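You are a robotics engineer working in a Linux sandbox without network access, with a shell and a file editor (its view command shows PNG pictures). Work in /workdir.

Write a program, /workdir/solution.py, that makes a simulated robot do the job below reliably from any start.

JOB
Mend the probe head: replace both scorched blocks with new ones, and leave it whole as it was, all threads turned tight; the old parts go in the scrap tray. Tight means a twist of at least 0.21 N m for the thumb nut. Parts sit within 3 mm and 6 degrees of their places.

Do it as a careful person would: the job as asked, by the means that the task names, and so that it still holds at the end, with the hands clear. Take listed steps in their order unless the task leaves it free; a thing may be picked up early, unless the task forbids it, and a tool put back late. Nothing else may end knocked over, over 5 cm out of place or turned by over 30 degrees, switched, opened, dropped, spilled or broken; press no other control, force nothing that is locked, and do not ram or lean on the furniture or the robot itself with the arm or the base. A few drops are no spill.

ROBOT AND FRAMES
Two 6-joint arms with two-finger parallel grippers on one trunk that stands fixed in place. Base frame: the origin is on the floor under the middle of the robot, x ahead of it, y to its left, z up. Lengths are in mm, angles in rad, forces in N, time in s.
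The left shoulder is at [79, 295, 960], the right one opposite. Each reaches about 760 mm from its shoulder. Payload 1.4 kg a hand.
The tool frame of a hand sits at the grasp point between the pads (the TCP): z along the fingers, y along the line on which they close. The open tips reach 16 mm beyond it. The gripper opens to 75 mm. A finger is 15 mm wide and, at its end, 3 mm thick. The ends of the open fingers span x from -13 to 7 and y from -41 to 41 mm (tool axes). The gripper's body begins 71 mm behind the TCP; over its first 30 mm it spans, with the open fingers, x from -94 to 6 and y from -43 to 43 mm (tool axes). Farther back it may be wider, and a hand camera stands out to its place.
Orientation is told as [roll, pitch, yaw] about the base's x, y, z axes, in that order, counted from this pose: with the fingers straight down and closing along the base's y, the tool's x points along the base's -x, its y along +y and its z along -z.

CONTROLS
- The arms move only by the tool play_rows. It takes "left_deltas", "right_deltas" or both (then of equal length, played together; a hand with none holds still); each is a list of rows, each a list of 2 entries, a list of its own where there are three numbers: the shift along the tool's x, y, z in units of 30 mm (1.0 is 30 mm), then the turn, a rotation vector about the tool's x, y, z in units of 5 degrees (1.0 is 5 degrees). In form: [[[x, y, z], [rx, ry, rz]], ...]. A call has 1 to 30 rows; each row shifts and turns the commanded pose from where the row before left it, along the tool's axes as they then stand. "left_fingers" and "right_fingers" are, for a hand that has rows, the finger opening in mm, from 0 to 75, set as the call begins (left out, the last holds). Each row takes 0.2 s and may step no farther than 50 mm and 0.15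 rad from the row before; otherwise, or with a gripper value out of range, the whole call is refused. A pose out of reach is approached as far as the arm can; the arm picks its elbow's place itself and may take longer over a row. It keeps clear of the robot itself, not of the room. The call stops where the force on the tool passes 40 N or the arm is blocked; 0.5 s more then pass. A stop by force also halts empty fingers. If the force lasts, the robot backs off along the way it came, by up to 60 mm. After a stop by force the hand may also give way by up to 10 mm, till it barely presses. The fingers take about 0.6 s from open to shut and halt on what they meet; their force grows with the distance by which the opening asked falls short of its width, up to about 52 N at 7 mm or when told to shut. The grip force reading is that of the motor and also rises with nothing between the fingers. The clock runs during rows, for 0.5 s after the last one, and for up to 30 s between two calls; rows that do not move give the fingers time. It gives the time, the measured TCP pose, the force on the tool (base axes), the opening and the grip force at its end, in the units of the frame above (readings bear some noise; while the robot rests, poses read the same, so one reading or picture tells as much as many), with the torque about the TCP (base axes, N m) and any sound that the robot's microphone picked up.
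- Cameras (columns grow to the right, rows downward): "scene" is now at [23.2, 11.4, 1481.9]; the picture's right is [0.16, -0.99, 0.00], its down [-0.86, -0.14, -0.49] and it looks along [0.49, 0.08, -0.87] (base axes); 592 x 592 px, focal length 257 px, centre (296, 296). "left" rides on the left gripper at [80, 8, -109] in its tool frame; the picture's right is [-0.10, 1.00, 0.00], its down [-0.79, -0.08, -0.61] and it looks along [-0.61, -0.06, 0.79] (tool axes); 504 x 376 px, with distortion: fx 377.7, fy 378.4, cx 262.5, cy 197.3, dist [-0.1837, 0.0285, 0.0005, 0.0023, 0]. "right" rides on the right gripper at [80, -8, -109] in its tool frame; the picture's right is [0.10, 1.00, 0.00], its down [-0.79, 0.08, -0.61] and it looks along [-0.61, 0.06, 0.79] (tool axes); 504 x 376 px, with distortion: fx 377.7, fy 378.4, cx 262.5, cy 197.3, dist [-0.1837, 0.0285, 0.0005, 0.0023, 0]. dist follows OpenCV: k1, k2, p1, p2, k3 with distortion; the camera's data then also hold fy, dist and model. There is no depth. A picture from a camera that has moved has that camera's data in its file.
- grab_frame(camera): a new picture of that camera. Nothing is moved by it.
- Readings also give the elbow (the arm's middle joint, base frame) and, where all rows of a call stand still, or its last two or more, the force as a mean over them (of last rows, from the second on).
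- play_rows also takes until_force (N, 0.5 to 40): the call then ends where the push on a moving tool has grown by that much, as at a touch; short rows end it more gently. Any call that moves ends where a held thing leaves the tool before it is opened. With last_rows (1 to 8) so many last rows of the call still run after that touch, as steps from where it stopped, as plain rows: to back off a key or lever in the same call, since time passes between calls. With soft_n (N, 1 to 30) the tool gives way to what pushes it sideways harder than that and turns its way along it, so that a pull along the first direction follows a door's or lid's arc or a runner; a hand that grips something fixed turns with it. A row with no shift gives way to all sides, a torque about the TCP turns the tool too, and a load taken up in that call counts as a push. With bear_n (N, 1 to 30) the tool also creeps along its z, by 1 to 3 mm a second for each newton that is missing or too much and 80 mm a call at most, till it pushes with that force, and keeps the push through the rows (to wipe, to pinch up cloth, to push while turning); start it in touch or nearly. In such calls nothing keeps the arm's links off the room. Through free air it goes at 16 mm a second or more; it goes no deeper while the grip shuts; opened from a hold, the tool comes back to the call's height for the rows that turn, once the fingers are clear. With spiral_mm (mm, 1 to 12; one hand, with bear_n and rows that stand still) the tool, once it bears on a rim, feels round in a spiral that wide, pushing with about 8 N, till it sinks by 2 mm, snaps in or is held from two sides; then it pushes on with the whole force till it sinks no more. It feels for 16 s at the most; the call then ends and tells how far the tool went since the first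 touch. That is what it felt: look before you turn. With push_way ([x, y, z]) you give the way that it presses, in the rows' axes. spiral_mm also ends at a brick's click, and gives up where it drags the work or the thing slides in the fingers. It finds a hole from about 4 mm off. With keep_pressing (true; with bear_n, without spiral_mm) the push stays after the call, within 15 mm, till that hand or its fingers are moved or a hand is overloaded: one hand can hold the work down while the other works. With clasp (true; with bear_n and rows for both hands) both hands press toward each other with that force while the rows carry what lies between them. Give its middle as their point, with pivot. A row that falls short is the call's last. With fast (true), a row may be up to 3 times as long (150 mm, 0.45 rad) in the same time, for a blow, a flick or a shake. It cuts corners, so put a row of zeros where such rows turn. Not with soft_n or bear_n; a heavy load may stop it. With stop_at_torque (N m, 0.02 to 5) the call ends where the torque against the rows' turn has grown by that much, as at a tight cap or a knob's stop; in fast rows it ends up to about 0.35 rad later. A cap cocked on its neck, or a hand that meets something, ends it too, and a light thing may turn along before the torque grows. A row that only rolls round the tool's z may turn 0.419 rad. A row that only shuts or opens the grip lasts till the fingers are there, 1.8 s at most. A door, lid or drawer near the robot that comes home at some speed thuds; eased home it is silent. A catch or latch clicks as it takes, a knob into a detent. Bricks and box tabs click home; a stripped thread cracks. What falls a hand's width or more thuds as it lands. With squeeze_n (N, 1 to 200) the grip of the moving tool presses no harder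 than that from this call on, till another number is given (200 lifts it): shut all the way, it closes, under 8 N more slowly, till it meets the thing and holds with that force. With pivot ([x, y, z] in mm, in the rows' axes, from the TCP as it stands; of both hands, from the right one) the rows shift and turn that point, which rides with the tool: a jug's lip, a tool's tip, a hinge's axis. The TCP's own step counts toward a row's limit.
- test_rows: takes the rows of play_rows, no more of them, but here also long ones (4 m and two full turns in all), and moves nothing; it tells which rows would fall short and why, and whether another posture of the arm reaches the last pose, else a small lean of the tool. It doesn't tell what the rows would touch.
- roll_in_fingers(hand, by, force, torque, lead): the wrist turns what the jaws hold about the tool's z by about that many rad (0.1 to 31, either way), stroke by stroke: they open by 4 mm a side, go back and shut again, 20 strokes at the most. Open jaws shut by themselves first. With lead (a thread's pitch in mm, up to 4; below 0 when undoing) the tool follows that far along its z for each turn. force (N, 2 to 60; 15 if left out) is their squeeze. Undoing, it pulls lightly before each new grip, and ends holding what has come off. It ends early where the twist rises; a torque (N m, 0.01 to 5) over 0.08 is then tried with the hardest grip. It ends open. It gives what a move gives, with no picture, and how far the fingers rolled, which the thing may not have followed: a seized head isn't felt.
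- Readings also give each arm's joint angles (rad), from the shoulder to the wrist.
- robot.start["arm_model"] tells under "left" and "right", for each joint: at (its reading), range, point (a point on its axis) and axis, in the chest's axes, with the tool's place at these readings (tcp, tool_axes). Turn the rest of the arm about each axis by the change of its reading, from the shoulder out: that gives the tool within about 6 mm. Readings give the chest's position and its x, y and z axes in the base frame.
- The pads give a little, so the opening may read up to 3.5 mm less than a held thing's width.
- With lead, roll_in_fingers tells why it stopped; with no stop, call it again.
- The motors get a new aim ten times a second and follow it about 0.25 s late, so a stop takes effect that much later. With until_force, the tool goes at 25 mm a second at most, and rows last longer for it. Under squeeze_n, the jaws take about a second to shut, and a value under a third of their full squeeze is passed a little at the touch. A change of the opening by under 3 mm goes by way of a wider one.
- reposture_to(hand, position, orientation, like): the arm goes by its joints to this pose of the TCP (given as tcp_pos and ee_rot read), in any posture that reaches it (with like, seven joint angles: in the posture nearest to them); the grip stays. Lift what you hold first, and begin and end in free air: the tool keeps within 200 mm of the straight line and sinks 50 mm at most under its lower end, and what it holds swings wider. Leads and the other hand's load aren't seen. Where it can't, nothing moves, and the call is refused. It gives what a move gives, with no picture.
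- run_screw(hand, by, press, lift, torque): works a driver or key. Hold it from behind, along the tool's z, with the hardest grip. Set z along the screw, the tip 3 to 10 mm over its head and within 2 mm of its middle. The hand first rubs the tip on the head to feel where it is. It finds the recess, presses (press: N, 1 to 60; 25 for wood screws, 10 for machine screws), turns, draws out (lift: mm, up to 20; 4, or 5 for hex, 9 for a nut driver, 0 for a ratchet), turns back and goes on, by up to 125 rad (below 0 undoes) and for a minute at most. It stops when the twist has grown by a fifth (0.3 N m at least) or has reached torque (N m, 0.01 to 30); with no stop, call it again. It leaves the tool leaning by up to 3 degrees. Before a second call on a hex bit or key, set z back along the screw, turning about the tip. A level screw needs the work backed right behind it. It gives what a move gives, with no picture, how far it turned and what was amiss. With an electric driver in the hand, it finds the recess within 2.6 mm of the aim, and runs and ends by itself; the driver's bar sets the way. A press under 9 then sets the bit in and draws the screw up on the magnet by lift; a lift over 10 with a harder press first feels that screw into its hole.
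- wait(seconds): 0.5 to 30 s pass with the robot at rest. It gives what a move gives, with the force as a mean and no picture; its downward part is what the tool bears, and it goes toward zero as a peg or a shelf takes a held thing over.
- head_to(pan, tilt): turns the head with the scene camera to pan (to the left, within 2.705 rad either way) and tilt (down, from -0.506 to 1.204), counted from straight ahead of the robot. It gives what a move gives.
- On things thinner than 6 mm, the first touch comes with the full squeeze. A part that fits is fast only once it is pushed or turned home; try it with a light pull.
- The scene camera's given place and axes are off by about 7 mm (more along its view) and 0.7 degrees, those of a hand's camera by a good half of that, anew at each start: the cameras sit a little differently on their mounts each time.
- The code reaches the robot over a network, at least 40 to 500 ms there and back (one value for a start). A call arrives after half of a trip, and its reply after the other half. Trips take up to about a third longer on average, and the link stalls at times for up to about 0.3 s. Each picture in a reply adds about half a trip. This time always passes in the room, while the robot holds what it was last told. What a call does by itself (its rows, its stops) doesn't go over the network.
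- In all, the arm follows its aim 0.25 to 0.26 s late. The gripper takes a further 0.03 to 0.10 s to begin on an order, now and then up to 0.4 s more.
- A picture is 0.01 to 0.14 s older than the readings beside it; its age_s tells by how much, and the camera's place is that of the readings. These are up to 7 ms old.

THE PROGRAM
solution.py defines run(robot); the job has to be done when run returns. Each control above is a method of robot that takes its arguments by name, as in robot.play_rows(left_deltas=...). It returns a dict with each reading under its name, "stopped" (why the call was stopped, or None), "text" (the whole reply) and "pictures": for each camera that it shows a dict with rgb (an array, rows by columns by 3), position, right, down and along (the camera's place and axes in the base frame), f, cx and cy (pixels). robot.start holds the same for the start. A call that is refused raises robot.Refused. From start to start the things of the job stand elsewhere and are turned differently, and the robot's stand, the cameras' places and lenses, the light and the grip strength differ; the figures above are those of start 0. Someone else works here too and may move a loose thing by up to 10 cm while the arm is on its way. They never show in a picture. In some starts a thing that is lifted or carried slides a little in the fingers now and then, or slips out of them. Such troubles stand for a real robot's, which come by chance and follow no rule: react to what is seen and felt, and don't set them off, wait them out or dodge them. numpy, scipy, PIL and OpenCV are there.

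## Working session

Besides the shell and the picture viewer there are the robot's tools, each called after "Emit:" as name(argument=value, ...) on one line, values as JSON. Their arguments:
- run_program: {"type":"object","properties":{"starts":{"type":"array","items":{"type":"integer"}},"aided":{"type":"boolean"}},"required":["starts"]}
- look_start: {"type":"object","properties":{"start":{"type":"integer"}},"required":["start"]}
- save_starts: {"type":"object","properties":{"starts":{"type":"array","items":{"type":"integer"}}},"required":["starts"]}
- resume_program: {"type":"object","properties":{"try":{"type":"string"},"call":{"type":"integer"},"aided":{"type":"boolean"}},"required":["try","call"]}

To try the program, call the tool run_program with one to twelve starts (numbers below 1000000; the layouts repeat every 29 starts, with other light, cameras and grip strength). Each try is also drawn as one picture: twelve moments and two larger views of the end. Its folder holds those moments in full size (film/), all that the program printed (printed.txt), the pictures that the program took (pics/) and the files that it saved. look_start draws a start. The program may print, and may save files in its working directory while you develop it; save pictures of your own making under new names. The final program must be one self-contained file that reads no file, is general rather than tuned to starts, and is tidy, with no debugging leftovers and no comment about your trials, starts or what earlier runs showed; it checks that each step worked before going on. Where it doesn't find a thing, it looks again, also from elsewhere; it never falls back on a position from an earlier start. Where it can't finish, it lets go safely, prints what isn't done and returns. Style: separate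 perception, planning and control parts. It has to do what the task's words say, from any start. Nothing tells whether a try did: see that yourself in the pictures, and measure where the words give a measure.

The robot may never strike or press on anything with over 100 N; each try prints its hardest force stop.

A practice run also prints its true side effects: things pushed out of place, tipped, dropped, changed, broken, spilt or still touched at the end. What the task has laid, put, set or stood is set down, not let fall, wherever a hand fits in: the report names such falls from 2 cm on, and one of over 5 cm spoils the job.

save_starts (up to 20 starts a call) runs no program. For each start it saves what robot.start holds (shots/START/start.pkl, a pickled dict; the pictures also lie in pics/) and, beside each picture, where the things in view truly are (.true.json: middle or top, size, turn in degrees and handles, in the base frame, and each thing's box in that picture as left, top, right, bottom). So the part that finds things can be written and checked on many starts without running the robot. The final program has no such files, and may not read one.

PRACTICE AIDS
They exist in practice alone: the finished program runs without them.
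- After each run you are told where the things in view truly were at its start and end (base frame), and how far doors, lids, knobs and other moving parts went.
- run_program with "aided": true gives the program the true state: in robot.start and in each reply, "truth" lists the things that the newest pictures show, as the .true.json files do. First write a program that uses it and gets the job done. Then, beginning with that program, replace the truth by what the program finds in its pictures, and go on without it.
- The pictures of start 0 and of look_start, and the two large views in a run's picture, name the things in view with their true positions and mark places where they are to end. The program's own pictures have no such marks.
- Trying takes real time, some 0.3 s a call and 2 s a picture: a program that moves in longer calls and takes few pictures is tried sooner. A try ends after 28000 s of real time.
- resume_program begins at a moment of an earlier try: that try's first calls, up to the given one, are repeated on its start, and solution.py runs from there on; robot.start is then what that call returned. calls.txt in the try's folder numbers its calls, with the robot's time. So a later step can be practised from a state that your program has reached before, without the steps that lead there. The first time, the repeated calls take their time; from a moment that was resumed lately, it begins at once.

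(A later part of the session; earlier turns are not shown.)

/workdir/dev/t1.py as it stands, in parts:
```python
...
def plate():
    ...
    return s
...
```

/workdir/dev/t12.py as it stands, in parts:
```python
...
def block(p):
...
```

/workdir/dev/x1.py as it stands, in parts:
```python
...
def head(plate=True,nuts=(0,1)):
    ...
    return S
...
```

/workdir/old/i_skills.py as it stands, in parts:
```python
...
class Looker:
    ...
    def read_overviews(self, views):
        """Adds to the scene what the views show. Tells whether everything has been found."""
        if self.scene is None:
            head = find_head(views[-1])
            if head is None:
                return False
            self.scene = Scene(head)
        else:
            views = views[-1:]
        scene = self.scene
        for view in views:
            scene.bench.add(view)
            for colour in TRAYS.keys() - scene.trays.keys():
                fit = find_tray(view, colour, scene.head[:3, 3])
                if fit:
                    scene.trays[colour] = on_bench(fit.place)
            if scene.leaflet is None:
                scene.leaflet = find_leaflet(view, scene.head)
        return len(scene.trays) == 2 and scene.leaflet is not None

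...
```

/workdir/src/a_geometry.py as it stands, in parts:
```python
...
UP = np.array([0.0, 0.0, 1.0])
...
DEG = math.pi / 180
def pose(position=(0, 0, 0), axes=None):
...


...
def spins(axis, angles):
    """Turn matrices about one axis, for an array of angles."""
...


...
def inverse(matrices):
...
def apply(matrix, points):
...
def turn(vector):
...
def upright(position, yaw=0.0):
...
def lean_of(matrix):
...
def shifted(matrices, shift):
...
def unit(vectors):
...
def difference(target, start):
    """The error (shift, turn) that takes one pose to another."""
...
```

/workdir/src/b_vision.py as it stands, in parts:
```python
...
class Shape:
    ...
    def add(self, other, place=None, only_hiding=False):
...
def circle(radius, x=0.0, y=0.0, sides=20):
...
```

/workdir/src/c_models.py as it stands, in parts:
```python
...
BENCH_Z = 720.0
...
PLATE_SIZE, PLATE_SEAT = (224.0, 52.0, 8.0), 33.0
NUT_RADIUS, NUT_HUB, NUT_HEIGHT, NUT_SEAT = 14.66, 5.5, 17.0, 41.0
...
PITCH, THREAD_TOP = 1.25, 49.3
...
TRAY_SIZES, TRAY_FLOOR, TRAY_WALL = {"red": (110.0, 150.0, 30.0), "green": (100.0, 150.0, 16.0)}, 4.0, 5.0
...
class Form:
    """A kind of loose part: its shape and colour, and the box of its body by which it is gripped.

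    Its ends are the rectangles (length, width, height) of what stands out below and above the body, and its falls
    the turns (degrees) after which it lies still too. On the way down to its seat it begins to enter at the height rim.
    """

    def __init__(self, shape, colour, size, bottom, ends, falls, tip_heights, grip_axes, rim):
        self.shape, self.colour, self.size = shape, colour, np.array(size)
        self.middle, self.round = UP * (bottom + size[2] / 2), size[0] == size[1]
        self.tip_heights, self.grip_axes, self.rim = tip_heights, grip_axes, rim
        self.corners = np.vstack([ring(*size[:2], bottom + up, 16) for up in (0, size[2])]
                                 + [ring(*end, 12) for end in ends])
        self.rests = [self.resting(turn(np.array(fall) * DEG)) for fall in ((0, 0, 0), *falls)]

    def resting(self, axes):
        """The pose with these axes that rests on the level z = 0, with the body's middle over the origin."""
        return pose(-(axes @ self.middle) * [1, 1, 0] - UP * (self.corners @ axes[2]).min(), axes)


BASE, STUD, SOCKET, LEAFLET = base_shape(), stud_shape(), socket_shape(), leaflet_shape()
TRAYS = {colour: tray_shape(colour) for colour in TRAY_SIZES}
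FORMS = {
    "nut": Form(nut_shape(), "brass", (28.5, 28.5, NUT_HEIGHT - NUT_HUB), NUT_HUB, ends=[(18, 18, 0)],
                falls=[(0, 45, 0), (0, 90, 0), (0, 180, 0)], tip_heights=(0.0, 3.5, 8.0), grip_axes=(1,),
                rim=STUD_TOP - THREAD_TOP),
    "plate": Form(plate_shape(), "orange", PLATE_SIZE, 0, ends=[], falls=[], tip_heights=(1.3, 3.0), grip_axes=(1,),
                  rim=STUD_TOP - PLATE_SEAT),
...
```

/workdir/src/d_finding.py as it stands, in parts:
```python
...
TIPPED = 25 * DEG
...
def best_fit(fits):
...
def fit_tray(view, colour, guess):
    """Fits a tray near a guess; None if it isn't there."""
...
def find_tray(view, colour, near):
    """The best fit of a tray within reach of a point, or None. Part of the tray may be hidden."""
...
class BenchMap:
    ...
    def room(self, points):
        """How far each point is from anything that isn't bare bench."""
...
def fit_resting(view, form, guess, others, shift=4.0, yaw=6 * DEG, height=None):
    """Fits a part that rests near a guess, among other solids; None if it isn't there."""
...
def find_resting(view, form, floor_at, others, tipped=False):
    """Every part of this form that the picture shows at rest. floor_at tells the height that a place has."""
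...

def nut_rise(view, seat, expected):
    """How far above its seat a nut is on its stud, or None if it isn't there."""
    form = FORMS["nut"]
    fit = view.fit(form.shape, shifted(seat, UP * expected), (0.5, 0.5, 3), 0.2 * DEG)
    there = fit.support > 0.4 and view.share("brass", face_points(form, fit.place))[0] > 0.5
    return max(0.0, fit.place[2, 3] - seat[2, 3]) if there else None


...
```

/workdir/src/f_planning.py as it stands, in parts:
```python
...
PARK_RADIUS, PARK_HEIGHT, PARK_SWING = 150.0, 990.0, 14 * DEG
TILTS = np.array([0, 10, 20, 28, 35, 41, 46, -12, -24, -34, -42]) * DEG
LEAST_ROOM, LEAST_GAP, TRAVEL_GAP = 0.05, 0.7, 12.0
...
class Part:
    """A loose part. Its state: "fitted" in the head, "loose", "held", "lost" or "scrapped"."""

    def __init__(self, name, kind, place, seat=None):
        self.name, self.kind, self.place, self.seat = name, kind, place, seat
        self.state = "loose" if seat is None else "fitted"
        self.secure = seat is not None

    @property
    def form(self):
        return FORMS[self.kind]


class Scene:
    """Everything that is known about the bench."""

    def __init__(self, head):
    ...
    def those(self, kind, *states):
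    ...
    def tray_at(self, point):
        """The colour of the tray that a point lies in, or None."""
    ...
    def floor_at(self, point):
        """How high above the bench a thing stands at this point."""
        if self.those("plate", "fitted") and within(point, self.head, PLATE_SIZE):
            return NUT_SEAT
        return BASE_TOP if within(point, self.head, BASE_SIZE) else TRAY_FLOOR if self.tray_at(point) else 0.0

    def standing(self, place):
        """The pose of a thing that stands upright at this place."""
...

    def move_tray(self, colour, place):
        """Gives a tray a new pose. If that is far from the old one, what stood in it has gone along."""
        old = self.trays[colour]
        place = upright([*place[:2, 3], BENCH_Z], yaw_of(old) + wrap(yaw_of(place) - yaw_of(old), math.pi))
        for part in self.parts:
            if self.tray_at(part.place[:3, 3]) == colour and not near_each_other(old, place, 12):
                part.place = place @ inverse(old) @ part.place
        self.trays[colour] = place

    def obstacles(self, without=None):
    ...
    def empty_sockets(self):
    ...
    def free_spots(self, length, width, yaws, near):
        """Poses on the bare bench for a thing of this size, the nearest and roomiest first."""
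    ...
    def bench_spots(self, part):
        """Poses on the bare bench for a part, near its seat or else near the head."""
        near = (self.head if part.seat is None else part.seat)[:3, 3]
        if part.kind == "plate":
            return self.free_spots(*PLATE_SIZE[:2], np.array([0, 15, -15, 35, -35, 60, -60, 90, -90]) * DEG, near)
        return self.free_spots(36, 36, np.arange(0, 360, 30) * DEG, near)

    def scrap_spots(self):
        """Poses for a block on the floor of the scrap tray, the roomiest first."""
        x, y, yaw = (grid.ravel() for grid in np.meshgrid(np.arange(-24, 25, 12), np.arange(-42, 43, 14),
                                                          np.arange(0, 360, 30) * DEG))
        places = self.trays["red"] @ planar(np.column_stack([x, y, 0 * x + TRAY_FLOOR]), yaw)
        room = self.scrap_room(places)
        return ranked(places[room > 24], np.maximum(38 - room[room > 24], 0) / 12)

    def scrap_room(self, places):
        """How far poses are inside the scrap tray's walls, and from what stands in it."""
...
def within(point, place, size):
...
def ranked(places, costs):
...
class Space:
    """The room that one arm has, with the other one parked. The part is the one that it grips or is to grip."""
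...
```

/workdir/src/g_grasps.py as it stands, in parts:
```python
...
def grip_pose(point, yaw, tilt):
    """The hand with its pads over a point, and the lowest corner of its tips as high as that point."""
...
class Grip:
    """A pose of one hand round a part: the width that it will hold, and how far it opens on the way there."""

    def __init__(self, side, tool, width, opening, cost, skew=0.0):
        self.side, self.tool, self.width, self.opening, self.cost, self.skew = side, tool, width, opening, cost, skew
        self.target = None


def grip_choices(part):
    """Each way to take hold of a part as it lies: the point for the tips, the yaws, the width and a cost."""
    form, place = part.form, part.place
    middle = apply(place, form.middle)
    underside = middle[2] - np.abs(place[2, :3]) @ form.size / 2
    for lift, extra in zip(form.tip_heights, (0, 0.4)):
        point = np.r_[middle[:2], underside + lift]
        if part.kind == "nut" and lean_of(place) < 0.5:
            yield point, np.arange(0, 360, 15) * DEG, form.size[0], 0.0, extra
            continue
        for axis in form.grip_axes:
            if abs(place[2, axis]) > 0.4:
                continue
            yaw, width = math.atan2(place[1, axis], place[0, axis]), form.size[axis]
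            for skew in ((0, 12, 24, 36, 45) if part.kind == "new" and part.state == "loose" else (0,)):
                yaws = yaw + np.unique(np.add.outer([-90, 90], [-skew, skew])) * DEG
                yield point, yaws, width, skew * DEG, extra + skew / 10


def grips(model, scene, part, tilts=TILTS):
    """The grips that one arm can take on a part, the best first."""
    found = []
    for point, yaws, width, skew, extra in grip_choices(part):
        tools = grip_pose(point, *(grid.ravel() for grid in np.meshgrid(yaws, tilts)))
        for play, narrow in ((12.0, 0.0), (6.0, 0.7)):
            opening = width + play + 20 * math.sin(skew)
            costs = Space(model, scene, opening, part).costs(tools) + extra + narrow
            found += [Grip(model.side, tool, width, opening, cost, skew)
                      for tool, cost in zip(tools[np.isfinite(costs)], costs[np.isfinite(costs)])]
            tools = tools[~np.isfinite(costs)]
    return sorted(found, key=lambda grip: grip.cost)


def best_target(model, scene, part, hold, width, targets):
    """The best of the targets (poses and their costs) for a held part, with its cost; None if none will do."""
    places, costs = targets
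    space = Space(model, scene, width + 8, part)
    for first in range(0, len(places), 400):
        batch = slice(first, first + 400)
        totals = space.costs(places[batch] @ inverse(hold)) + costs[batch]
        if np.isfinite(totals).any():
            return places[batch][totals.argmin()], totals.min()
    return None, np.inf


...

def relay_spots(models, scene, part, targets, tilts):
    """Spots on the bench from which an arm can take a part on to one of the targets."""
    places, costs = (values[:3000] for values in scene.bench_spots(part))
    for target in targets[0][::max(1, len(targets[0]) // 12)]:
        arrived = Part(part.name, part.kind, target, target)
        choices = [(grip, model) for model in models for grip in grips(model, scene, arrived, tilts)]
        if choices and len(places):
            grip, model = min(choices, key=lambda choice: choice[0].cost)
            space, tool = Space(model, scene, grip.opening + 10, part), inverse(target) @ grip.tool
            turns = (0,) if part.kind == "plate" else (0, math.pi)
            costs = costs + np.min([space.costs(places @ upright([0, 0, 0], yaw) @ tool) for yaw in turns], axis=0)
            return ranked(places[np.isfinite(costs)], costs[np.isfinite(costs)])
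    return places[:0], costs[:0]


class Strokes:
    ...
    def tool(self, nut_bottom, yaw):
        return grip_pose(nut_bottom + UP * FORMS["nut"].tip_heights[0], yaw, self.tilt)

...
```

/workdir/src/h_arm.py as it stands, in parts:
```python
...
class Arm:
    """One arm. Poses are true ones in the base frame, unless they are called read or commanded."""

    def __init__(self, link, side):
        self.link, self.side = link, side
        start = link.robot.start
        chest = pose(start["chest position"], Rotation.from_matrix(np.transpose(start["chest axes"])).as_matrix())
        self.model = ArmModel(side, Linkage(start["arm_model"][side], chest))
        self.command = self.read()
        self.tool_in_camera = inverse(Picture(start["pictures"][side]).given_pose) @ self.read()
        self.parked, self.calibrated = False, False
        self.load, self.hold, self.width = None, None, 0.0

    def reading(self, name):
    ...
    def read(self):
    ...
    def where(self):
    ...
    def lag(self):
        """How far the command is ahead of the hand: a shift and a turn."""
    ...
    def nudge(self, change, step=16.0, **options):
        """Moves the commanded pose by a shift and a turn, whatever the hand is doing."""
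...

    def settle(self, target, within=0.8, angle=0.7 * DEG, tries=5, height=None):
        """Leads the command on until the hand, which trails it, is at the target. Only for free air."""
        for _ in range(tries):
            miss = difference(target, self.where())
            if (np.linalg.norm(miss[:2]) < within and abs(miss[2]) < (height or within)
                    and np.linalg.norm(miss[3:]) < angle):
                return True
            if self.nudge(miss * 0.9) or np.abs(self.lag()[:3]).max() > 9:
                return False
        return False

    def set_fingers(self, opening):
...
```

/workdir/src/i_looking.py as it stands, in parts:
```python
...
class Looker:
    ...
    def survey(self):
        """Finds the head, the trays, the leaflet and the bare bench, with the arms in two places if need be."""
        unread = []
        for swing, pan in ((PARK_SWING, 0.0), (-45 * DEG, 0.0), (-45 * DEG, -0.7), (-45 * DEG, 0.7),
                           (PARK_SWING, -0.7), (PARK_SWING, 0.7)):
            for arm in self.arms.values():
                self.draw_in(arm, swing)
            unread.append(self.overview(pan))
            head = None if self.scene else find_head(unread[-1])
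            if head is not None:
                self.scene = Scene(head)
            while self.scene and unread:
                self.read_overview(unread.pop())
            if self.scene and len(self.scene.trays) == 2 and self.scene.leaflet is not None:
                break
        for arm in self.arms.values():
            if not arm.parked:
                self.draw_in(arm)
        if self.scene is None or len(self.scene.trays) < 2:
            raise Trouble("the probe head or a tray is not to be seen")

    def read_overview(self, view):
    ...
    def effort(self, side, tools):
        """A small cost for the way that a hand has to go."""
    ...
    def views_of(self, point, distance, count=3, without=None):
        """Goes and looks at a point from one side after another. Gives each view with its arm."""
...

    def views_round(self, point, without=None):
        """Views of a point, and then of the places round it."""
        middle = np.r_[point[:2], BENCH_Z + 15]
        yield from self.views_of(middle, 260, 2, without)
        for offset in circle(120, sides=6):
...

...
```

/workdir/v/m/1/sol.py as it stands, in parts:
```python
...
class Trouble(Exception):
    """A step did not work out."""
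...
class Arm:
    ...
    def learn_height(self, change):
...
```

```bash
cd /workdir && dev/tv 016_start0 198 260 | cut -c1-150; echo; dev/tv 016_start0 360 400 | cut -c1-150
```

```text
STEP fit the spare block 2 from call 201 t 392.2
[202] r travel<pick f=36 tcp [243.5 -63.9 69.5] lag [0.4 1.5 -1.4] [1 -0.1 -0.3] F [-2 0 1] Tz 0.02 w 35.9 
[204] LOOK r make_sure_of<pick<fetch<fit fixed=True [-0.8 2.6 1] [-0.09 -0.22 0.07] tilt 19
 see spare block 2 True [26.4 16.5 0] -0.3 dz -0.3
[205] r travel<pick f=36 tcp [250.6 -35.3 68.1] lag [-0.1 0.1 -0.6] [0.8 0.2 -0.1] F [2 0 0] Tz 0.01 w 35.9 
[207] LOOK r make_sure_of<pick<fetch<fit fixed=True [-0.5 1.1 0.5] [-0.06 0.11 0.05] tilt 27
 see spare block 2 True [0.1 -0.1 0] -0.6 dz -0.7
[208] r move<take f=36 tcp [250.9 -29.5 59.5] lag [-0.8 1.7 0] [0.5 0.2 -0.2] F [-6 0 1] Tz -0.02 w 35.9 
[209] r settle<take tcp [249.1 -30.5 58.7] lag [0.5 2.5 0.8] [0.7 -0.2 0] F [5 2 -1] Tz 0.03 w 35.9 
[210] r settle<take tcp [248.8 -28.8 59.3] lag [0.7 2.1 0.8] [0.8 -0.2 0.1] F [4 1 0] Tz 0.01 w 35.9 
[211] r take<pick tcp [249.3 -27.8 33.3] lag [-0.2 1.2 -1.1] [0.8 0.1 0.2] F [-1 0 0] Tz -0.03 w 35.9 
[212] r settle<take tcp [249.7 -28.4 31.8] lag [-0.8 1.3 -0.6] [0.6 0 0.1] F [-4 -1 1] Tz -0.06 w 35.9 
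[213] r set_fingers<take f=0 tcp [250.2 -28.1 31.8] lag [-1.3 1.4 -0.7] [0.3 0.2 0.1] F [5 1 3] Tz -0.02 w 22.9 
[214] r take<pick tcp [248.8 -28.4 45.3] lag [-0.2 0.9 3.9] [0.4 -0.1 0.1] F [-2 -1 -1] Tz -0.01 w 22.9 load [247.7 -23.4 17.5] 
[215] r travel<align tcp [13.3 -1.7 73.9] lag [1.5 0.8 2.1] [0.3 -0.4 -0.3] F [-1 -1 0] Tz 0.01 w 22.9 load [18.5 -2 46.1] 
[217] LOOK r look_with_load<align<fit<fit_spare fixed=True [0.8 1.8 0.5] [-0.05 0.32 0.21] tilt 28
 hold (array([0.4, 0.1, -0.7]), array([0.1, 0.8, 0]))
[218] r settle<align tcp [14.3 0.1 72.7] lag [0.7 0.8 3.2] [0.3 -0.8 -0.1] F [3 4 0] Tz 0.0 w 22.9 load [19 0 45.3] 
[219] r align<fit tcp [14.1 -0.6 47.4] lag [1.5 0.8 2] [0.1 -0.5 -0.1] F [1 3 0] Tz 0.01 w 22.9 load [18.9 -0.6 20] 
[220] r settle<align tcp [14.1 1 47.2] lag [0.8 0 0.3] [0.1 -0.2 0.1] F [-4 -4 0] Tz 0.03 w 22.9 load [19.2 1.2 19.9] 
[221] r settle<align tcp [15.9 -1 42.9] lag [0.1 1.9 2.9] [0.4 0.1 0.5] F [3 3 0] Tz 0.0 w 22.9 load [21 -0.9 15.6] 
[222] r settle<align tcp [14.5 0.3 44.3] lag [-0.4 1.8 3.7] [0.3 0.4 0.4] F [-1 -1 -1] Tz 0.01 w 22.9 load [19.6 0.5 16.9] 
[223] r settle<align tcp [14.2 2 48.7] lag [-1.9 0.5 0.2] [0.2 0.6 0.2] F [-1 -1 -1] Tz -0.03 w 22.9 load [19.2 2.2 21.4] 
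[224] r settle<align tcp [13.5 -2.2 44.1] lag [0.1 1.7 2] [0.6 0.1 -0.1] F [3 4 0] Tz -0.01 w 22.9 load [18.4 -2.4 16.7] 
[225] r settle<align tcp [13.3 1.8 46.9] lag [-0.8 -0.2 0.1] [0.3 0.3 0.1] F [-3 -3 1] Tz 0.0 w 22.9 load [18.3 2 19.6] 
[227] LOOK r look_with_load<align<fit<fit_spare fixed=True [0.8 -0.6 0.7] [-0.01 0.05 -0.15] tilt 29
 hold (array([-0.5, 0.1, 0.8]), array([0 , 0.2, 0.1]))
[228] r settle<align tcp [14.4 0.3 46.7] lag [-1.6 0.3 -0.7] [0.2 0 0.1] F [1 3 0] Tz -0.01 w 22.9 load [20.1 0.4 19] 
[229] r settle<align tcp [12.5 -2.4 43.9] lag [0.5 1.3 1.4] [0.4 -0.6 0.3] F [2 2 0] Tz 0.03 w 22.9 load [18.3 -2.5 16.1] 
[230] r settle<align tcp [12.5 -2.4 43.9] lag [2.4 2.3 2.9] [0.4 -0.7 0] F [-1 -1 -1] Tz -0.01 w 22.9 load [18.3 -2.2 16.2] 
[231] r settle<align tcp [12.7 2.9 48.5] lag [0.3 -0.3 -0.3] [0 -0.2 0.2] F [-3 -4 0] Tz 0.02 w 22.9 load [18.6 3.4 20.7] 
[232] r settle<align tcp [14 0 45.4] lag [-0.3 0.4 0.5] [-0.1 -0.2 0.5] F [-2 -3 0] Tz 0.01 w 22.9 load [19.8 0.2 17.6] 
[233] r settle<align tcp [13.1 1.1 46.3] lag [-1.1 -0.6 -0.1] [-0.1 0 0.5] F [-2 -3 1] Tz -0.02 w 22.9 load [19 1.3 18.6] 
[235] LOOK r look_with_load<align<fit<fit_spare fixed=True [-0.1 0.2 -0.2] [0.02 -0.09 0.11] tilt 30
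 hold (array([-0.3, 0.1, 0.5]), array([0 , -0.2, 0.2]))
[236] r settle<align tcp [12.4 -1.2 43.4] lag [0.2 0.1 2.6] [0.1 0.2 0.2] F [4 4 0] Tz -0.01 w 22.9 load [18.8 -1 15.4] 
[237] r settle<align tcp [13.2 1.1 49.9] lag [-1.2 -0.4 -1.5] [-0.1 0.3 0.3] F [-3 -3 -1] Tz -0.02 w 22.9 load [19.5 1.4 21.8] 
[238] r settle<align tcp [13.8 -3.5 44] lag [0.4 2.7 1.3] [0.4 -0.1 0.4] F [4 4 1] Tz -0.01 w 22.9 load [20.1 -3.5 15.9] 
[239] r settle<align tcp [12.8 2.2 47.5] lag [-1.5 0.8 -0.7] [0 0.3 0.2] F [-4 -4 1] Tz 0.0 w 22.9 load [19.2 2.7 19.4] 
[240] r settle<align tcp [12 -0.8 44.5] lag [-0.5 0.8 1.2] [0.2 0.2 -0.1] F [-3 -2 0] Tz 0.02 w 22.9 load [18.4 -0.6 16.4] 
[241] r settle<align tcp [12.7 0.6 47.5] lag [-1.2 0.2 -0.4] [0.2 0.3 -0.3] F [-2 -2 0] Tz 0.03 w 22.9 load [19 0.9 19.4] 
[243] LOOK r look_with_load<align<fit<fit_spare fixed=True [-0.2 0.4 0.1] [-0.05 0.03 -0.05] tilt 29
 hold (array([-0.9, 0.1, 1.1]), array([0., -2., 0]))
[244] r settle<align tcp [12 -1.5 44] lag [0.1 0.9 2.9] [0.6 0.1 0] F [3 4 0] Tz 0.02 w 22.9 load [18.9 -1.5 15.1] 
[245] r settle<align tcp [12.7 -1.4 46.3] lag [0.5 2 3.1] [0.6 0 0.4] F [2 2 -1] Tz 0.02 w 22.9 load [19.3 -1.2 17.4] 
[246] r settle<align tcp [12.9 -0.1 47.5] lag [-0.1 2.1 2.3] [0.3 -0.1 0.3] F [2 3 -2] Tz -0.04 w 22.9 load [19.4 0.3 18.6] 
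[247] r settle<align tcp [12.2 0.7 49.3] lag [-0.7 1.3 -0.1] [0.1 -0.1 0.2] F [-3 -4 0] Tz 0.0 w 22.9 load [18.7 1.2 20.4] 
[248] r settle<align tcp [11.7 0 47.3] lag [-0.4 0.6 -0.2] [0 -0.3 0] F [-3 -3 0] Tz 0.03 w 22.9 load [18.2 0.4 18.4] 
[249] r settle<align tcp [11.9 0.5 47] lag [-0.6 -0.2 -0.3] [-0.2 -0.4 -0.1] F [-4 -4 0] Tz -0.03 w 22.9 load [18.5 0.8 18.1] 
[250] r sink<feel_in tcp [12 -0.8 43.6] lag [0.2 0.7 0.1] [0 -0.6 -0.1] F [0 0 0] Tz -0.02 w 22.9 load [18.6 -0.5 14.7] 
[251] r sink<feel_in tcp [12 -1 42.5] lag [0.4 0.9 -1.3] [0 -0.6 -0.1] F [0 0 2] Tz -0.01 w 22.9 load [18.6 -0.8 13.6] 
[252] r feel_in<fit tcp [12 -1 42.7] lag [0.4 0.8 0] [0 -0.6 -0.1] F [-3 -3 1] Tz 0.0 w 22.9 load [18.5 -0.7 13.8] 
[253] r circle_round<feel_in tcp [13.7 1.6 42.8] lag [-2.6 0.2 -0.3] [0.2 0.4 0.1] F [-2 -3 1] Tz -0.03 w 22.9 load [20.7 2.1 14] 
[254] r sink<feel_in tcp [12.9 0.1 39.4] lag [-0.9 0.6 0.7] [0.4 0.2 0.1] F [2 1 0] Tz -0.01 w 22.9 load [19.8 0.4 10.6] 
[255] r sink<feel_in tcp [13.3 0.2 37.9] lag [-1.3 0.9 -0.3] [0.4 0.2 0.1] F [1 1 0] Tz 0.02 w 22.9 load [20.3 0.5 9.1] 
[256] r sink<feel_in tcp [13.7 0.3 36.1] lag [-1.6 1.1 -1.1] [0.5 0.5 0.1] F [3 5 5] Tz -0.04 w 22.9 load [20.8 0.7 7.3] 
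[257] r sink<feel_in tcp [13.7 0 35.6] lag [-1.4 1.3 -3.1] [0.4 0.5 0.1] F [4 4 7] Tz -0.17 w 22.9 load [20.8 0.4 6.8] 
[258] r feel_in<fit tcp [13.7 -0.1 34.8] lag [-1.3 1.3 -5.3] [0.5 0.4 0.1] F [-2 -1 7] Tz -0.1 w 22.9 load [20.8 0.3 6.1] 
[260] LOOK r look_with_load<feel_in<fit<fit_spare fixed=True [-0.3 0.2 1.3] [0.02 -0.15 0.02] tilt 28
 hold None
[261] r set_fingers<let_go f=32 tcp [13.2 -0.7 32.6] lag [-0.5 1.4 -3.1] [0.4 0.3 0.1] F [0 2 4] Tz -0.01 w 31.8 
[262] r let_go<fit tcp [13.8 -1.5 57.3] lag [-0.6 2.6 2.4] [0.4 0.2 0.1] F [-1 -2 -2] Tz 0.01 w 31.8 
[264] LOOK r check_seat<fit<fit_spare fixed=True [-1 0.7 -0.7] [-0.01 -0.14 0.08] tilt 28

STEP screw the left thumb nut on tight from call 363 t 568.2
[364] l travel<pick f=40 tcp [-196 -49.2 60.7] lag [1.3 1.4 -1.8] [0.4 0 0.1] F [0 -1 1] Tz -0.01 w 40.0 
[366] LOOK l make_sure_of<pick<fetch<put_on fixed=True [0.5 0.1 -0.4] [0.18 0.04 0.03] tilt 0
 see left thumb nut True [0 -0.3 0] -0.0 dz -0.1
[367] l move<take f=40 tcp [-195 -48.1 37.4] lag [-0.2 1.1 -1.9] [0.1 -0.1 0] F [-1 0 1] Tz -0.01 w 40.0 
[368] l take<pick tcp [-196.1 -48.1 22] lag [0.7 0.5 -1.3] [0.2 0 -0.1] F [0 -1 1] Tz -0.02 w 40.0 
[369] l settle<take tcp [-196.3 -46.8 21.7] lag [0.5 -0.3 -0.1] [0.3 0 -0.5] F [-1 1 1] Tz 0.03 w 40.0 
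[370] l settle<take tcp [-195 -46.9 22.4] lag [-0.4 0.1 0.4] [0.2 0 -0.4] F [0 1 1] Tz 0.02 w 40.0 
[371] l set_fingers<take f=0 tcp [-195.1 -46.7 22.3] lag [-0.5 -0.1 0.5] [0.4 -0.1 -0.2] F [1 0 1] Tz -0.03 w 28.5 
[372] l take<pick tcp [-194.8 -47.2 39.9] lag [-0.5 0.3 0.8] [0.4 -0.1 -0.1] F [0 1 -1] Tz 0.03 w 28.5 load [-194.8 -47.2 17.5] 
[373] l travel<align tcp [-94.1 -0.3 88.3] lag [0.3 0.1 -1] [0.1 0.3 0.4] F [1 0 0] Tz 0.0 w 28.5 load [-94 -0.2 66] 
[375] LOOK l look_with_load<align<put_on<screw_on fixed=True [-0.6 -0.6 0.6] [0.2 0.13 0.04] tilt 0
 hold (array([1 , 0.1, -1.1]), array([-0.1, 1 , 0]))
[376] l settle<align tcp [-93.3 0.1 88.6] lag [0 0.4 -0.3] [0.2 0 0.3] F [-3 1 0] Tz -0.02 w 28.5 load [-93.4 -0.7 67.3] 
[377] l align<put_on tcp [-93.5 1.5 76.9] lag [-0.8 -0.7 -0.9] [0.1 -0.1 0.2] F [-1 1 0] Tz -0.01 w 28.5 load [-93.7 0.7 55.6] 
[378] l settle<align tcp [-93.6 0 75.9] lag [-0.5 0.1 -1.4] [0.4 0 0.1] F [-3 1 3] Tz 0.0 w 28.5 load [-93.6 -0.7 54.6] 
[379] l settle<align tcp [-93.9 0.8 75.8] lag [-0.6 0 -1.8] [0.6 0.1 -0.1] F [2 -1 4] Tz 0.02 w 28.5 load [-93.9 0.1 54.5] 
[381] LOOK l look_with_load<align<put_on<screw_on fixed=True [0.3 0.6 0.4] [0.01 0.09 0.24] tilt 1
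 hold (array([0.7, 0 , -0.8]), array([0 , 0.7, 0]))
[382] l settle<align tcp [-93.9 0.6 76] lag [0 0.4 -2.8] [0.7 -0.2 -0.2] F [3 1 7] Tz -0.02 w 28.5 load [-94 -0.7 55.5] 
[383] l settle<align tcp [-93.9 0.5 75.8] lag [0.4 0.8 -3.9] [1 -0.5 -0.4] F [1 1 8] Tz -0.04 w 28.5 load [-94 -0.8 55.3] 
[384] l settle<align tcp [-94 0.6 75.4] lag [0.8 1.1 -4.6] [1.1 -0.9 -0.3] F [-2 2 10] Tz 0.0 w 28.5 load [-94.2 -0.7 54.9] 
[385] l settle<align tcp [-94 0.3 75.5] lag [1.5 1.6 -5.5] [1.2 -0.9 -0.3] F [2 1 10] Tz 0.01 w 28.5 load [-94.1 -0.9 54.9] 
[386] l settle<align tcp [-94.1 0.4 75.1] lag [2.1 2 -6] [0.9 -0.8 -0.1] F [-1 2 10] Tz -0.01 w 28.5 load [-94.3 -0.7 54.6] 
[387] l settle<align tcp [-94.2 1.1 75.3] lag [2.2 1.7 -6.7] [0.9 -1 0] F [2 0 13] Tz 0.03 w 28.5 load [-94.3 0 54.7] 
[389] LOOK l look_with_load<align<put_on<screw_on fixed=True [0 -0.2 1] [-0.37 0.04 0.12] tilt 1
 hold (array([-0.9, -0.1, 0.8]), array([0., -1., 0]))
[390] l settle<align tcp [-93.9 0.8 76] lag [1.8 1.4 -5.6] [0.6 -0.7 0] F [-2 1 12] Tz 0.01 w 28.5 load [-93.9 0.4 54.7] 
[391] l settle<align tcp [-94 0.7 76] lag [1.7 1.2 -6.2] [0.8 -0.7 0] F [1 -1 14] Tz 0.01 w 28.5 load [-94 0.2 54.7] 
[393] LOOK l look_with_load<align<put_on<screw_on fixed=True [0.3 0.2 0.2] [0.01 -0.04 0.09] tilt 1
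 hold (array([-0.5, 0 , 0.5]), array([-0.1, -0.4, 0]))
[394] l settle<align tcp [-93.8 0.8 76] lag [0.9 0.7 -5.1] [0.6 -0.6 -0.1] F [-1 2 14] Tz -0.01 w 28.5 load [-93.8 0.6 54.2] 
[395] l settle<align tcp [-93.8 0.6 75.9] lag [0.5 0.6 -5.3] [0.5 -0.4 -0.2] F [3 2 17] Tz 0.03 w 28.5 load [-93.8 0.5 54.1] 
[396] l settle<align tcp [-93.9 0.6 75.7] lag [0.2 0.4 -5.1] [0.9 -0.2 -0.3] F [3 2 18] Tz 0.04 w 28.5 load [-93.8 0.3 53.9] 
[397] l settle<align tcp [-93.6 0.5 75.9] lag [-0.1 0.5 -5.2] [0.8 -0.5 -0.2] F [0 4 15] Tz 0.03 w 28.5 load [-93.7 0.2 54.1] 
[398] l settle<align tcp [-93.7 0.3 76] lag [-0.5 0.6 -5.4] [0.9 -0.3 -0.2] F [3 2 18] Tz -0.01 w 28.5 load [-93.6 0.1 54.2] 
[399] l sink<put_on tcp [-93.7 0.1 75.3] lag [-0.3 0.7 -7.8] [0.8 -0.4 -0.2] F [2 3 22] Tz -0.01 w 28.5 load [-93.7 -0.1 53.5] 
[400] l sink<put_on tcp [-94.3 -1.5 72.6] lag [1.3 1.5 -7.6] [0.9 -0.5 -0.1] F [0 0 4] Tz -0.01 w 28.5 load [-94.3 -1.8 50.8] 
[401] l sink<put_on tcp [-93.9 -1.5 70.4] lag [1 1.8 -7.9] [0.8 -0.5 -0.1] F [1 3 21] Tz -0.04 w 28.5 load [-93.9 -1.7 48.6] 
[402] l circle_round<put_on tcp [-93.9 -1.1 70] lag [0.8 1.5 -7.5] [1.2 -0.6 0] F [1 2 21] Tz 0.0 w 28.5 load [-93.9 -1.5 48.2] 
[403] l swing<put_on tcp [-94.5 1.9 68.7] lag [-1.2 -1.8 -0.8] [-0.5 0.5 -0.5] F [1 -2 10] Tz 0.03 w 28.5 load [-94.5 2.4 47] 
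```

```bash
cd /workdir && python - <<'EOF'
import re
def sub(path, pairs):
    s=open(path).read()
    for a,b in pairs:
        assert s.count(a)==1,(path,a,s.count(a))
        s=s.replace(a,b)
    open(path,'w').write(s)

sub('src/c_models.py',[
('''        self.rests = [self.resting(turn(np.array(fall) * DEG)) for fall in ((0, 0, 0), *falls)]
''','''        self.rests = [self.resting(turn(np.array(fall) * DEG)) for fall in ((0, 0, 0), *falls)]
        self.hover = max(rim + 12, self.corners[:, 2].max() + 2)
'''),
('''    Its ends are the rectangles (length, width, height) of what stands out below and above the body, and its falls
    the turns (degrees) after which it lies still too. On the way down to its seat it begins to enter at the height rim.
''','''    Its ends are the rectangles (length, width, height) of what stands out below and above the body, and its falls
    the turns (degrees) after which it lies still too. Over its seat, it is clear of everything at the height hover,
    and begins to enter at the height rim.
'''),
])

sub('src/f_planning.py',[
('[0, 10, 20, 28, 35, 41, 46, -12, -24, -34, -42]','[0, 10, 20, 28, 35, 41, 46, 50, -12, -24, -34, -42]'),
('''        if self.those("plate", "fitted") and within(point, self.head, PLATE_SIZE):
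            return NUT_SEAT
''','''        for plate in self.those("plate", "fitted", "loose"):
            if within(point, plate.place, PLATE_SIZE):
                return plate.place[2, 3] + PLATE_SIZE[2] - BENCH_Z
'''),
('''    @property
    def form(self):
        return FORMS[self.kind]
''','''    @property
    def form(self):
        return FORMS[self.kind]

    def stands_free(self):
        """Whether it stands upright on the bench or in a tray."""
        return lean_of(self.place) < 3 * DEG and self.place[2, 3] < BENCH_Z + TRAY_FLOOR + 1
'''),
('''        """Poses on the bare bench for a part, near its seat or else near the head."""
''','''        """Poses on the bare bench for a part, near its seat or else near the head.

        A part that has tipped over is stood up, or else laid so that the next grip can do that.
        """
'''),
('''        return self.free_spots(36, 36, np.arange(0, 360, 30) * DEG, near)

    def scrap_spots(self):
        """Poses for a block on the floor of the scrap tray, the roomiest first."""
''','''        places, costs = self.free_spots(36, 36, np.arange(0, 360, 30) * DEG, near)
        if lean_of(part.place) < TIPPED:
            return places, costs
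        axes = spins([0, 1, 0], 90 * DEG) if part.place[2, 2] < -0.9 else part.place[:3, :3]
        lying = places @ part.form.resting(axes)
        top_away = (unit(lying[:, :2, 2]) * unit(lying[:, :2, 3])).sum(axis=1)
        return ranked(np.concatenate([places, lying]), np.r_[costs, costs + 7 + 2 * top_away])

    def scrap_spots(self, block):
        """Poses on the floor of the scrap tray for a block, standing or lying as it does now; the roomiest first."""
'''),
('''        room = self.scrap_room(places)
        return ranked(places[room > 24], np.maximum(38 - room[room > 24], 0) / 12)
''','''        room = self.scrap_room(places)
        places = places[room > 24] @ block.form.resting(block.place[:3, :3])
        return ranked(places, np.maximum(38 - room[room > 24], 0) / 12)
'''),
])

sub('src/g_grasps.py',[
('''    """Each way to take hold of a part as it lies: the point for the tips, the yaws, the width and a cost."""
    form, place = part.form, part.place
    middle = apply(place, form.middle)
    underside = middle[2] - np.abs(place[2, :3]) @ form.size / 2
    for lift, extra in zip(form.tip_heights, (0, 0.4)):
        point = np.r_[middle[:2], underside + lift]
        if part.kind == "nut" and lean_of(place) < 0.5:
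            yield point, np.arange(0, 360, 15) * DEG, form.size[0], 0.0, extra
            continue
        for axis in form.grip_axes:
            if abs(place[2, axis]) > 0.4:
                continue
            yaw, width = math.atan2(place[1, axis], place[0, axis]), form.size[axis]
            for skew in ((0, 12, 24, 36, 45) if part.kind == "new" and part.state == "loose" else (0,)):
                yaws = yaw + np.unique(np.add.outer([-90, 90], [-skew, skew])) * DEG
                yield point, yaws, width, skew * DEG, extra + skew / 10
''','''    """Each way to take hold of a part as it lies: the points for the tips, the yaws, the width, the skew and a cost.

    A block that stands loose may be gripped askew, or short of its middle, to bring it within reach.
    """
    form, place = part.form, part.place
    middle = apply(place, form.middle)
    underside = middle[2] - np.abs(place[2, :3]) @ form.size / 2
    if form.round and abs(place[2, 2]) > 0.9:
        sides = [(np.arange(0, 360, 15) * DEG, form.size[0])]
    else:
        sides = [(math.atan2(place[1, axis], place[0, axis]) + np.array([-90, 90]) * DEG, form.size[axis])
                 for axis in form.grip_axes if abs(place[2, axis]) < 0.4]
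    loose_block = part.kind in ("old", "new") and part.state == "loose" and part.stands_free()
    stretches = list(itertools.product((0, 12, 24, 36, 45), (0, 6))) if loose_block else [(0, 0)]
    for (rank, lift), (yaws, width), (skew, short) in itertools.product(enumerate(form.tip_heights), sides, stretches):
        yaws = np.unique(np.add.outer(yaws, [-skew * DEG, skew * DEG]))
        points = np.r_[middle[:2], underside + lift] - short * spins(UP, yaws)[:, :, 0]
        yield points, yaws, width, skew * DEG, 0.4 * rank + skew / 10 + short / 3
'''),
('''    for point, yaws, width, skew, extra in grip_choices(part):
        tools = grip_pose(point, *(grid.ravel() for grid in np.meshgrid(yaws, tilts)))
''','''    for points, yaws, width, skew, extra in grip_choices(part):
        tools = grip_pose(points[:, None], yaws[:, None], np.array(tilts)).reshape(-1, 4, 4)
'''),
('''    places, costs = targets
    space = Space(model, scene, width + 8, part)
''','''    from_above = targets[0][:, 2, :3] @ hold[2, :3] < -math.cos(TILTS.max() + 3 * DEG)
    places, costs = (values[from_above] for values in targets)
    space = Space(model, scene, width + 8, part)
'''),
('''grip_pose(nut_bottom + UP * FORMS["nut"].tip_heights[0], yaw, self.tilt)''','''grip_pose(nut_bottom + UP * NUT_HUB, yaw, self.tilt)'''),
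])

sub('src/h_arm.py',[
('''    """One arm. Poses are true ones in the base frame, unless they are called read or commanded."""
''','''    """One arm. Poses are true ones in the base frame, unless they are called read or commanded.

    Its load has a pose in the tool's frame as it was gripped, the grasp, and one as it was last seen, the hold.
    """
'''),
('self.load, self.hold, self.width = None, None, 0.0','self.load, self.grasp, self.hold, self.width = None, None, None, 0.0'),
('''    def settle(self, target, within=0.8, angle=0.7 * DEG, tries=5, height=None):
        """Leads the command on until the hand, which trails it, is at the target. Only for free air."""
        for _ in range(tries):
            miss = difference(target, self.where())
            if (np.linalg.norm(miss[:2]) < within and abs(miss[2]) < (height or within)
                    and np.linalg.norm(miss[3:]) < angle):
                return True
            if self.nudge(miss * 0.9) or np.abs(self.lag()[:3]).max() > 9:
                return False
        return False
''','''    def settle(self, target, across, height, angle, tries=2):
        """Leads the command on until the hand, which trails it, is this near the target. Only for free air."""
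        for _ in range(tries):
            miss = difference(target, self.where())
            off = np.repeat([np.linalg.norm(miss[:2]) > across, abs(miss[2]) > height, np.linalg.norm(miss[3:]) > angle],
                            [2, 1, 3])
            if not off.any() or self.nudge(0.7 * miss * off) or np.abs(self.lag()[:3]).max() > 9:
                break
'''),
])
EOF
grep -n "settle(" src/*.py
```

```text
src/h_arm.py:159:    def settle(self, target, across, height, angle, tries=2):
src/j_handling.py:45:        arm.settle(above, 1.2, 1.0 * DEG, 2, 3.0)
src/j_handling.py:49:        arm.settle(grip.tool, 1.5, 1.2 * DEG, 2, 0.7)
src/j_handling.py:163:                arm.settle(shifted(tool, -UP * miss[2]), 1.5, 1.0 * DEG, 2, 4.0)
src/j_handling.py:165:            arm.settle(tool, 0.4, 0.35 * DEG, 6, 1.5)
src/k_nuts.py:63:        arm.settle(shifted(tool, UP * 14), 2.0, 1.5 * DEG, 2, 4.0)
```

```bash
cd /workdir && cat > dev/ed.py <<'EOF'
def sub(path, pairs):
    s=open(path).read()
    for a,b in pairs:
        assert s.count(a)==1,(path,a,s.count(a))
        s=s.replace(a,b)
    open(path,'w').write(s)
def between(path, start, end, new):
    """replace from the text start up to (not including) the text end (None: end of file)"""
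    s=open(path).read();assert s.count(start)==1,(start,s.count(start));i=s.index(start);j=len(s) if end is None else s.index(end,i)
    open(path,'w').write(s[:i]+new+s[j:])
EOF
PYTHONPATH=dev python - <<'EOF'
from ed import *
between('src/g_grasps.py','def best_target(','def relay_spots(','''def from_above(places, hold):
    """At which of the poses of a held part the hand would come from above."""
    return places[:, 2, :3] @ hold[2, :3] < -math.cos(TILTS.max() + 3 * DEG)


def best_target(model, scene, part, hold, width, targets):
    """The best of the targets (poses and their costs) for a held part, with its cost; None if none will do."""
    places, costs = (values[from_above(targets[0], hold)] for values in targets)
    space = Space(model, scene, width + 8, part)
    for first in range(0, len(places), 400):
        batch = slice(first, first + 400)
        totals = space.costs(places[batch] @ inverse(hold)) + costs[batch]
        if np.isfinite(totals).any():
            return places[batch][totals.argmin()], totals.min()
    return None, np.inf


def best_hop(models, scene, part, targets, effort=None, straight_only=False, tilts=TILTS):
    """The best grip that takes a part to one of the targets, or None. Effort: a further cost for each grip."""
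    choices = [(grip.cost + (effort(grip) if effort else 0), grip, model) for model in models
               for grip in grips(model, scene, part, tilts)
               if from_above(targets[0], grip.hold).any() and not (straight_only and grip.stretched)]
    best, best_cost = None, np.inf
    for cost, grip, model in sorted(choices, key=lambda choice: choice[0])[:60]:
        if cost + targets[1].min() > best_cost - 0.2:
            break
        grip.target, extra = best_target(model, scene, part, grip.hold, grip.width, targets)
        if cost + extra < best_cost:
            best, best_cost = grip, cost + extra
    return best


''')
sub('src/g_grasps.py',[
('''    """A pose of one hand round a part: the width that it will hold, and how far it opens on the way there."""

    def __init__(self, side, tool, width, opening, cost, skew=0.0):
        self.side, self.tool, self.width, self.opening, self.cost, self.skew = side, tool, width, opening, cost, skew
        self.target = None
''','''    """A pose of one hand round a part: the width that it will hold, and how far it opens on the way there.

    A stretched grip is askew or short of the part's middle, and only good for bringing it nearer.
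    """

    def __init__(self, side, tool, part, width, opening, cost, stretched):
        self.side, self.tool, self.hold = side, tool, inverse(tool) @ part.place
        self.width, self.opening, self.cost, self.stretched = width, opening, cost, stretched
        self.target = None
'''),
('''    """Each way to take hold of a part as it lies: the points for the tips, the yaws, the width, the skew and a cost.

    A block that stands loose may be gripped askew, or short of its middle, to bring it within reach.
    """
''','''    """Each way to take hold of a part as it lies: the tips' points, the yaws, the width, the stretch and a cost."""
'''),
('yield points, yaws, width, skew * DEG, 0.4 * rank','yield points, yaws, width, (skew * DEG, short), 0.4 * rank'),
('for points, yaws, width, skew, extra in grip_choices(part):','for points, yaws, width, (skew, short), extra in grip_choices(part):'),
('Grip(model.side, tool, width, opening, cost, skew)','Grip(model.side, tool, part, width, opening, cost, bool(skew or short))'),
('''            space, tool = Space(model, scene, grip.opening + 10, part), inverse(target) @ grip.tool
''','''            space, tool = Space(model, scene, grip.opening + 10, part), inverse(grip.hold)
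'''),
])

sub('src/i_looking.py',[
('''        if self.scene is None or len(self.scene.trays) < 2:
            raise Trouble("the probe head or a tray is not to be seen")
''','''        if self.scene is None:
            raise Trouble("the probe head is not to be seen")
'''),
])
between('src/i_looking.py','    def views_round(',None,'''    def views_round(self, point, without=None, radius=120):
        """Views of a point, and then of the places round it."""
        middle = np.r_[point[:2], BENCH_Z + 15]
        yield from self.views_of(middle, 260, 2, without)
        for offset in circle(radius, sides=6):
            yield from self.views_of(middle + np.r_[offset, 0], 280, 1, without)

    def see_tray(self, colour, view):
        """Renews a tray's pose from a view. Tells whether the view shows it."""
        place = self.scene.trays.get(colour)
        fit = None if place is None else fit_tray(view, colour, place)
        if fit is None or fit.support < 0.75:
            fit = best_fit([fit, find_tray(view, colour, self.scene.head[:3, 3])])
        if fit:
            self.scene.move_tray(colour, fit.place)
        return bool(fit)

    def search_tray(self, colour):
        """Looks for a tray round the place where it last was, or else round the head."""
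        scene = self.scene
        views = self.views_round(scene.trays.get(colour, scene.head)[:3, 3], None, 120 if colour in scene.trays else 240)
        if not any(self.see_tray(colour, view) for _, view in views):
            raise Trouble(f"the {colour} tray is not to be found")

    def unknown_parts(self, kind, view, without=None, tipped=False):
        """Fits of the parts of a kind that a view shows, apart from those known to be there."""
        scene = self.scene
        known = [part.place[:2, 3] for part in scene.those(kind, "fitted", "loose", "scrapped") if part is not without]
        return [fit for fit in find_resting(view, FORMS[kind], scene.floor_at, scene.obstacles(without), tipped)
                if all(np.linalg.norm(fit.place[:2, 3] - point) > 15 for point in known)]

    def stray(self, part, view):
        """The fit of a part like this one that a view shows in any pose, nearest to its last place; or None."""
        return min(self.unknown_parts(part.kind, view, part, tipped=True), default=None,
                   key=lambda fit: np.linalg.norm(fit.place[:2, 3] - part.place[:2, 3]))

    def see_part(self, arm, part, view):
        """Renews the pose of a loose part, also if it has been moved. Tells whether it is seen."""
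        scene = self.scene
        if scene.tray_at(part.place[:3, 3]):
            self.see_tray(scene.tray_at(part.place[:3, 3]), view)
        fit = fit_resting(view, part.form, part.place, scene.obstacles(part)) or self.stray(part, view)
        if fit:
            scene.lay(part, fit.place)
            arm.learn_height(float(np.clip(-fit.rise, -6, 6)))
        return bool(fit)

    def rise_over(self, seat, part, view):
        """How far above a seat a view shows a part, or None if it isn't there."""
        if not view.fixed:
            return None
        if part.kind == "nut":
            return nut_rise(view, seat, THREAD_TOP - NUT_SEAT)
        return seat_rise(view, part.form, seat, self.scene.obstacles(part))

    def sighting(self, part, view):
        """The pose in which a view shows a lost part, or None."""
        for colour in TRAYS:
            self.see_tray(colour, view)
        for seat in self.scene.open_seats(part):
            rise = self.rise_over(seat, part, view)
            if rise is not None:
                return shifted(seat, UP * max(rise, 0))
        fit = self.stray(part, view) or fit_resting(view, part.form, self.scene.standing(part.place),
                                                    self.scene.obstacles(part))
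        return fit and fit.place

    def search(self, part):
        """Looks for a part round the place where it last was, until two views agree on how it lies."""
        for _, view in self.views_round(part.place[:3, 3]):
            sightings = [self.sighting(part, view)]
            if sightings[0] is None:
                continue
            for _, closer in self.views_of(apply(sightings[0], part.form.middle), 190):
                place = self.sighting(part, closer)
                if place is None:
                    continue
                if any(part.form.alike(place, earlier) for earlier in sightings):
                    return self.scene.found(part, place)
                sightings.append(place)
        raise Trouble(f"the {part.name} is not to be found")
''')

sub('src/c_models.py',[
('''        return pose(-(axes @ self.middle) * [1, 1, 0] - UP * (self.corners @ axes[2]).min(), axes)
''','''        return pose(-(axes @ self.middle) * [1, 1, 0] - UP * (self.corners @ axes[2]).min(), axes)

    def alike(self, one, other):
        """Whether two poses have the body in about the same place, with its top the same way."""
        return (np.linalg.norm(apply(one, self.middle) - apply(other, self.middle)) < 7
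                and one[:3, 2] @ other[:3, 2] > math.cos(20 * DEG))
'''),
])
sub('src/d_finding.py',[
('''def nut_rise(''','''def seat_rise(view, form, seat, others):
    """How far above its seat a block or the plate sits, or None if it isn't there."""
    fit = fit_resting(view, form, seat, others, 1.0, 2 * DEG, 4.0)
    if fit is None:
        return None
    miss = difference(fit.place, seat)
    return fit.rise if np.linalg.norm(miss[:2]) < 2.5 and abs(miss[5]) < 5 * DEG and fit.rise > -3 else None


def nut_rise('''),
])
sub('src/f_planning.py',[
('''        old = self.trays[colour]
''','''        old = self.trays.get(colour, place)
'''),
('''    def move_tray(''','''    def lay(self, part, place):
        """Notes where a loose part is. Of its two like poses, it is given the one nearer to its last."""
        if lean_of(place) < TIPPED and place[:3, 0] @ part.place[:3, 0] < 0:
            place = place @ upright([0, 0, 0], math.pi)
        part.place = place
        part.state = "scrapped" if part.kind == "old" and self.tray_at(place[:3, 3]) == "red" else "loose"

    def found(self, part, place):
        """Notes where a lost part is. A nut or the plate counts as fitted if it is down on the studs."""
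        self.lay(part, place)
        play = {"nut": THREAD_TOP - NUT_SEAT + 1.8, "plate": 2.5}.get(part.kind)
        if play and np.linalg.norm(place[:3, 3] - part.seat[:3, 3]) < play:
            part.state, part.secure = "fitted", part.kind == "plate"
            part.place = part.seat if part.secure else part.place

    def open_seats(self, part):
        return self.empty_sockets() if part.kind in ("old", "new") else [part.seat]

    def move_tray('''),
])
EOF
```

```text
(no output)
```

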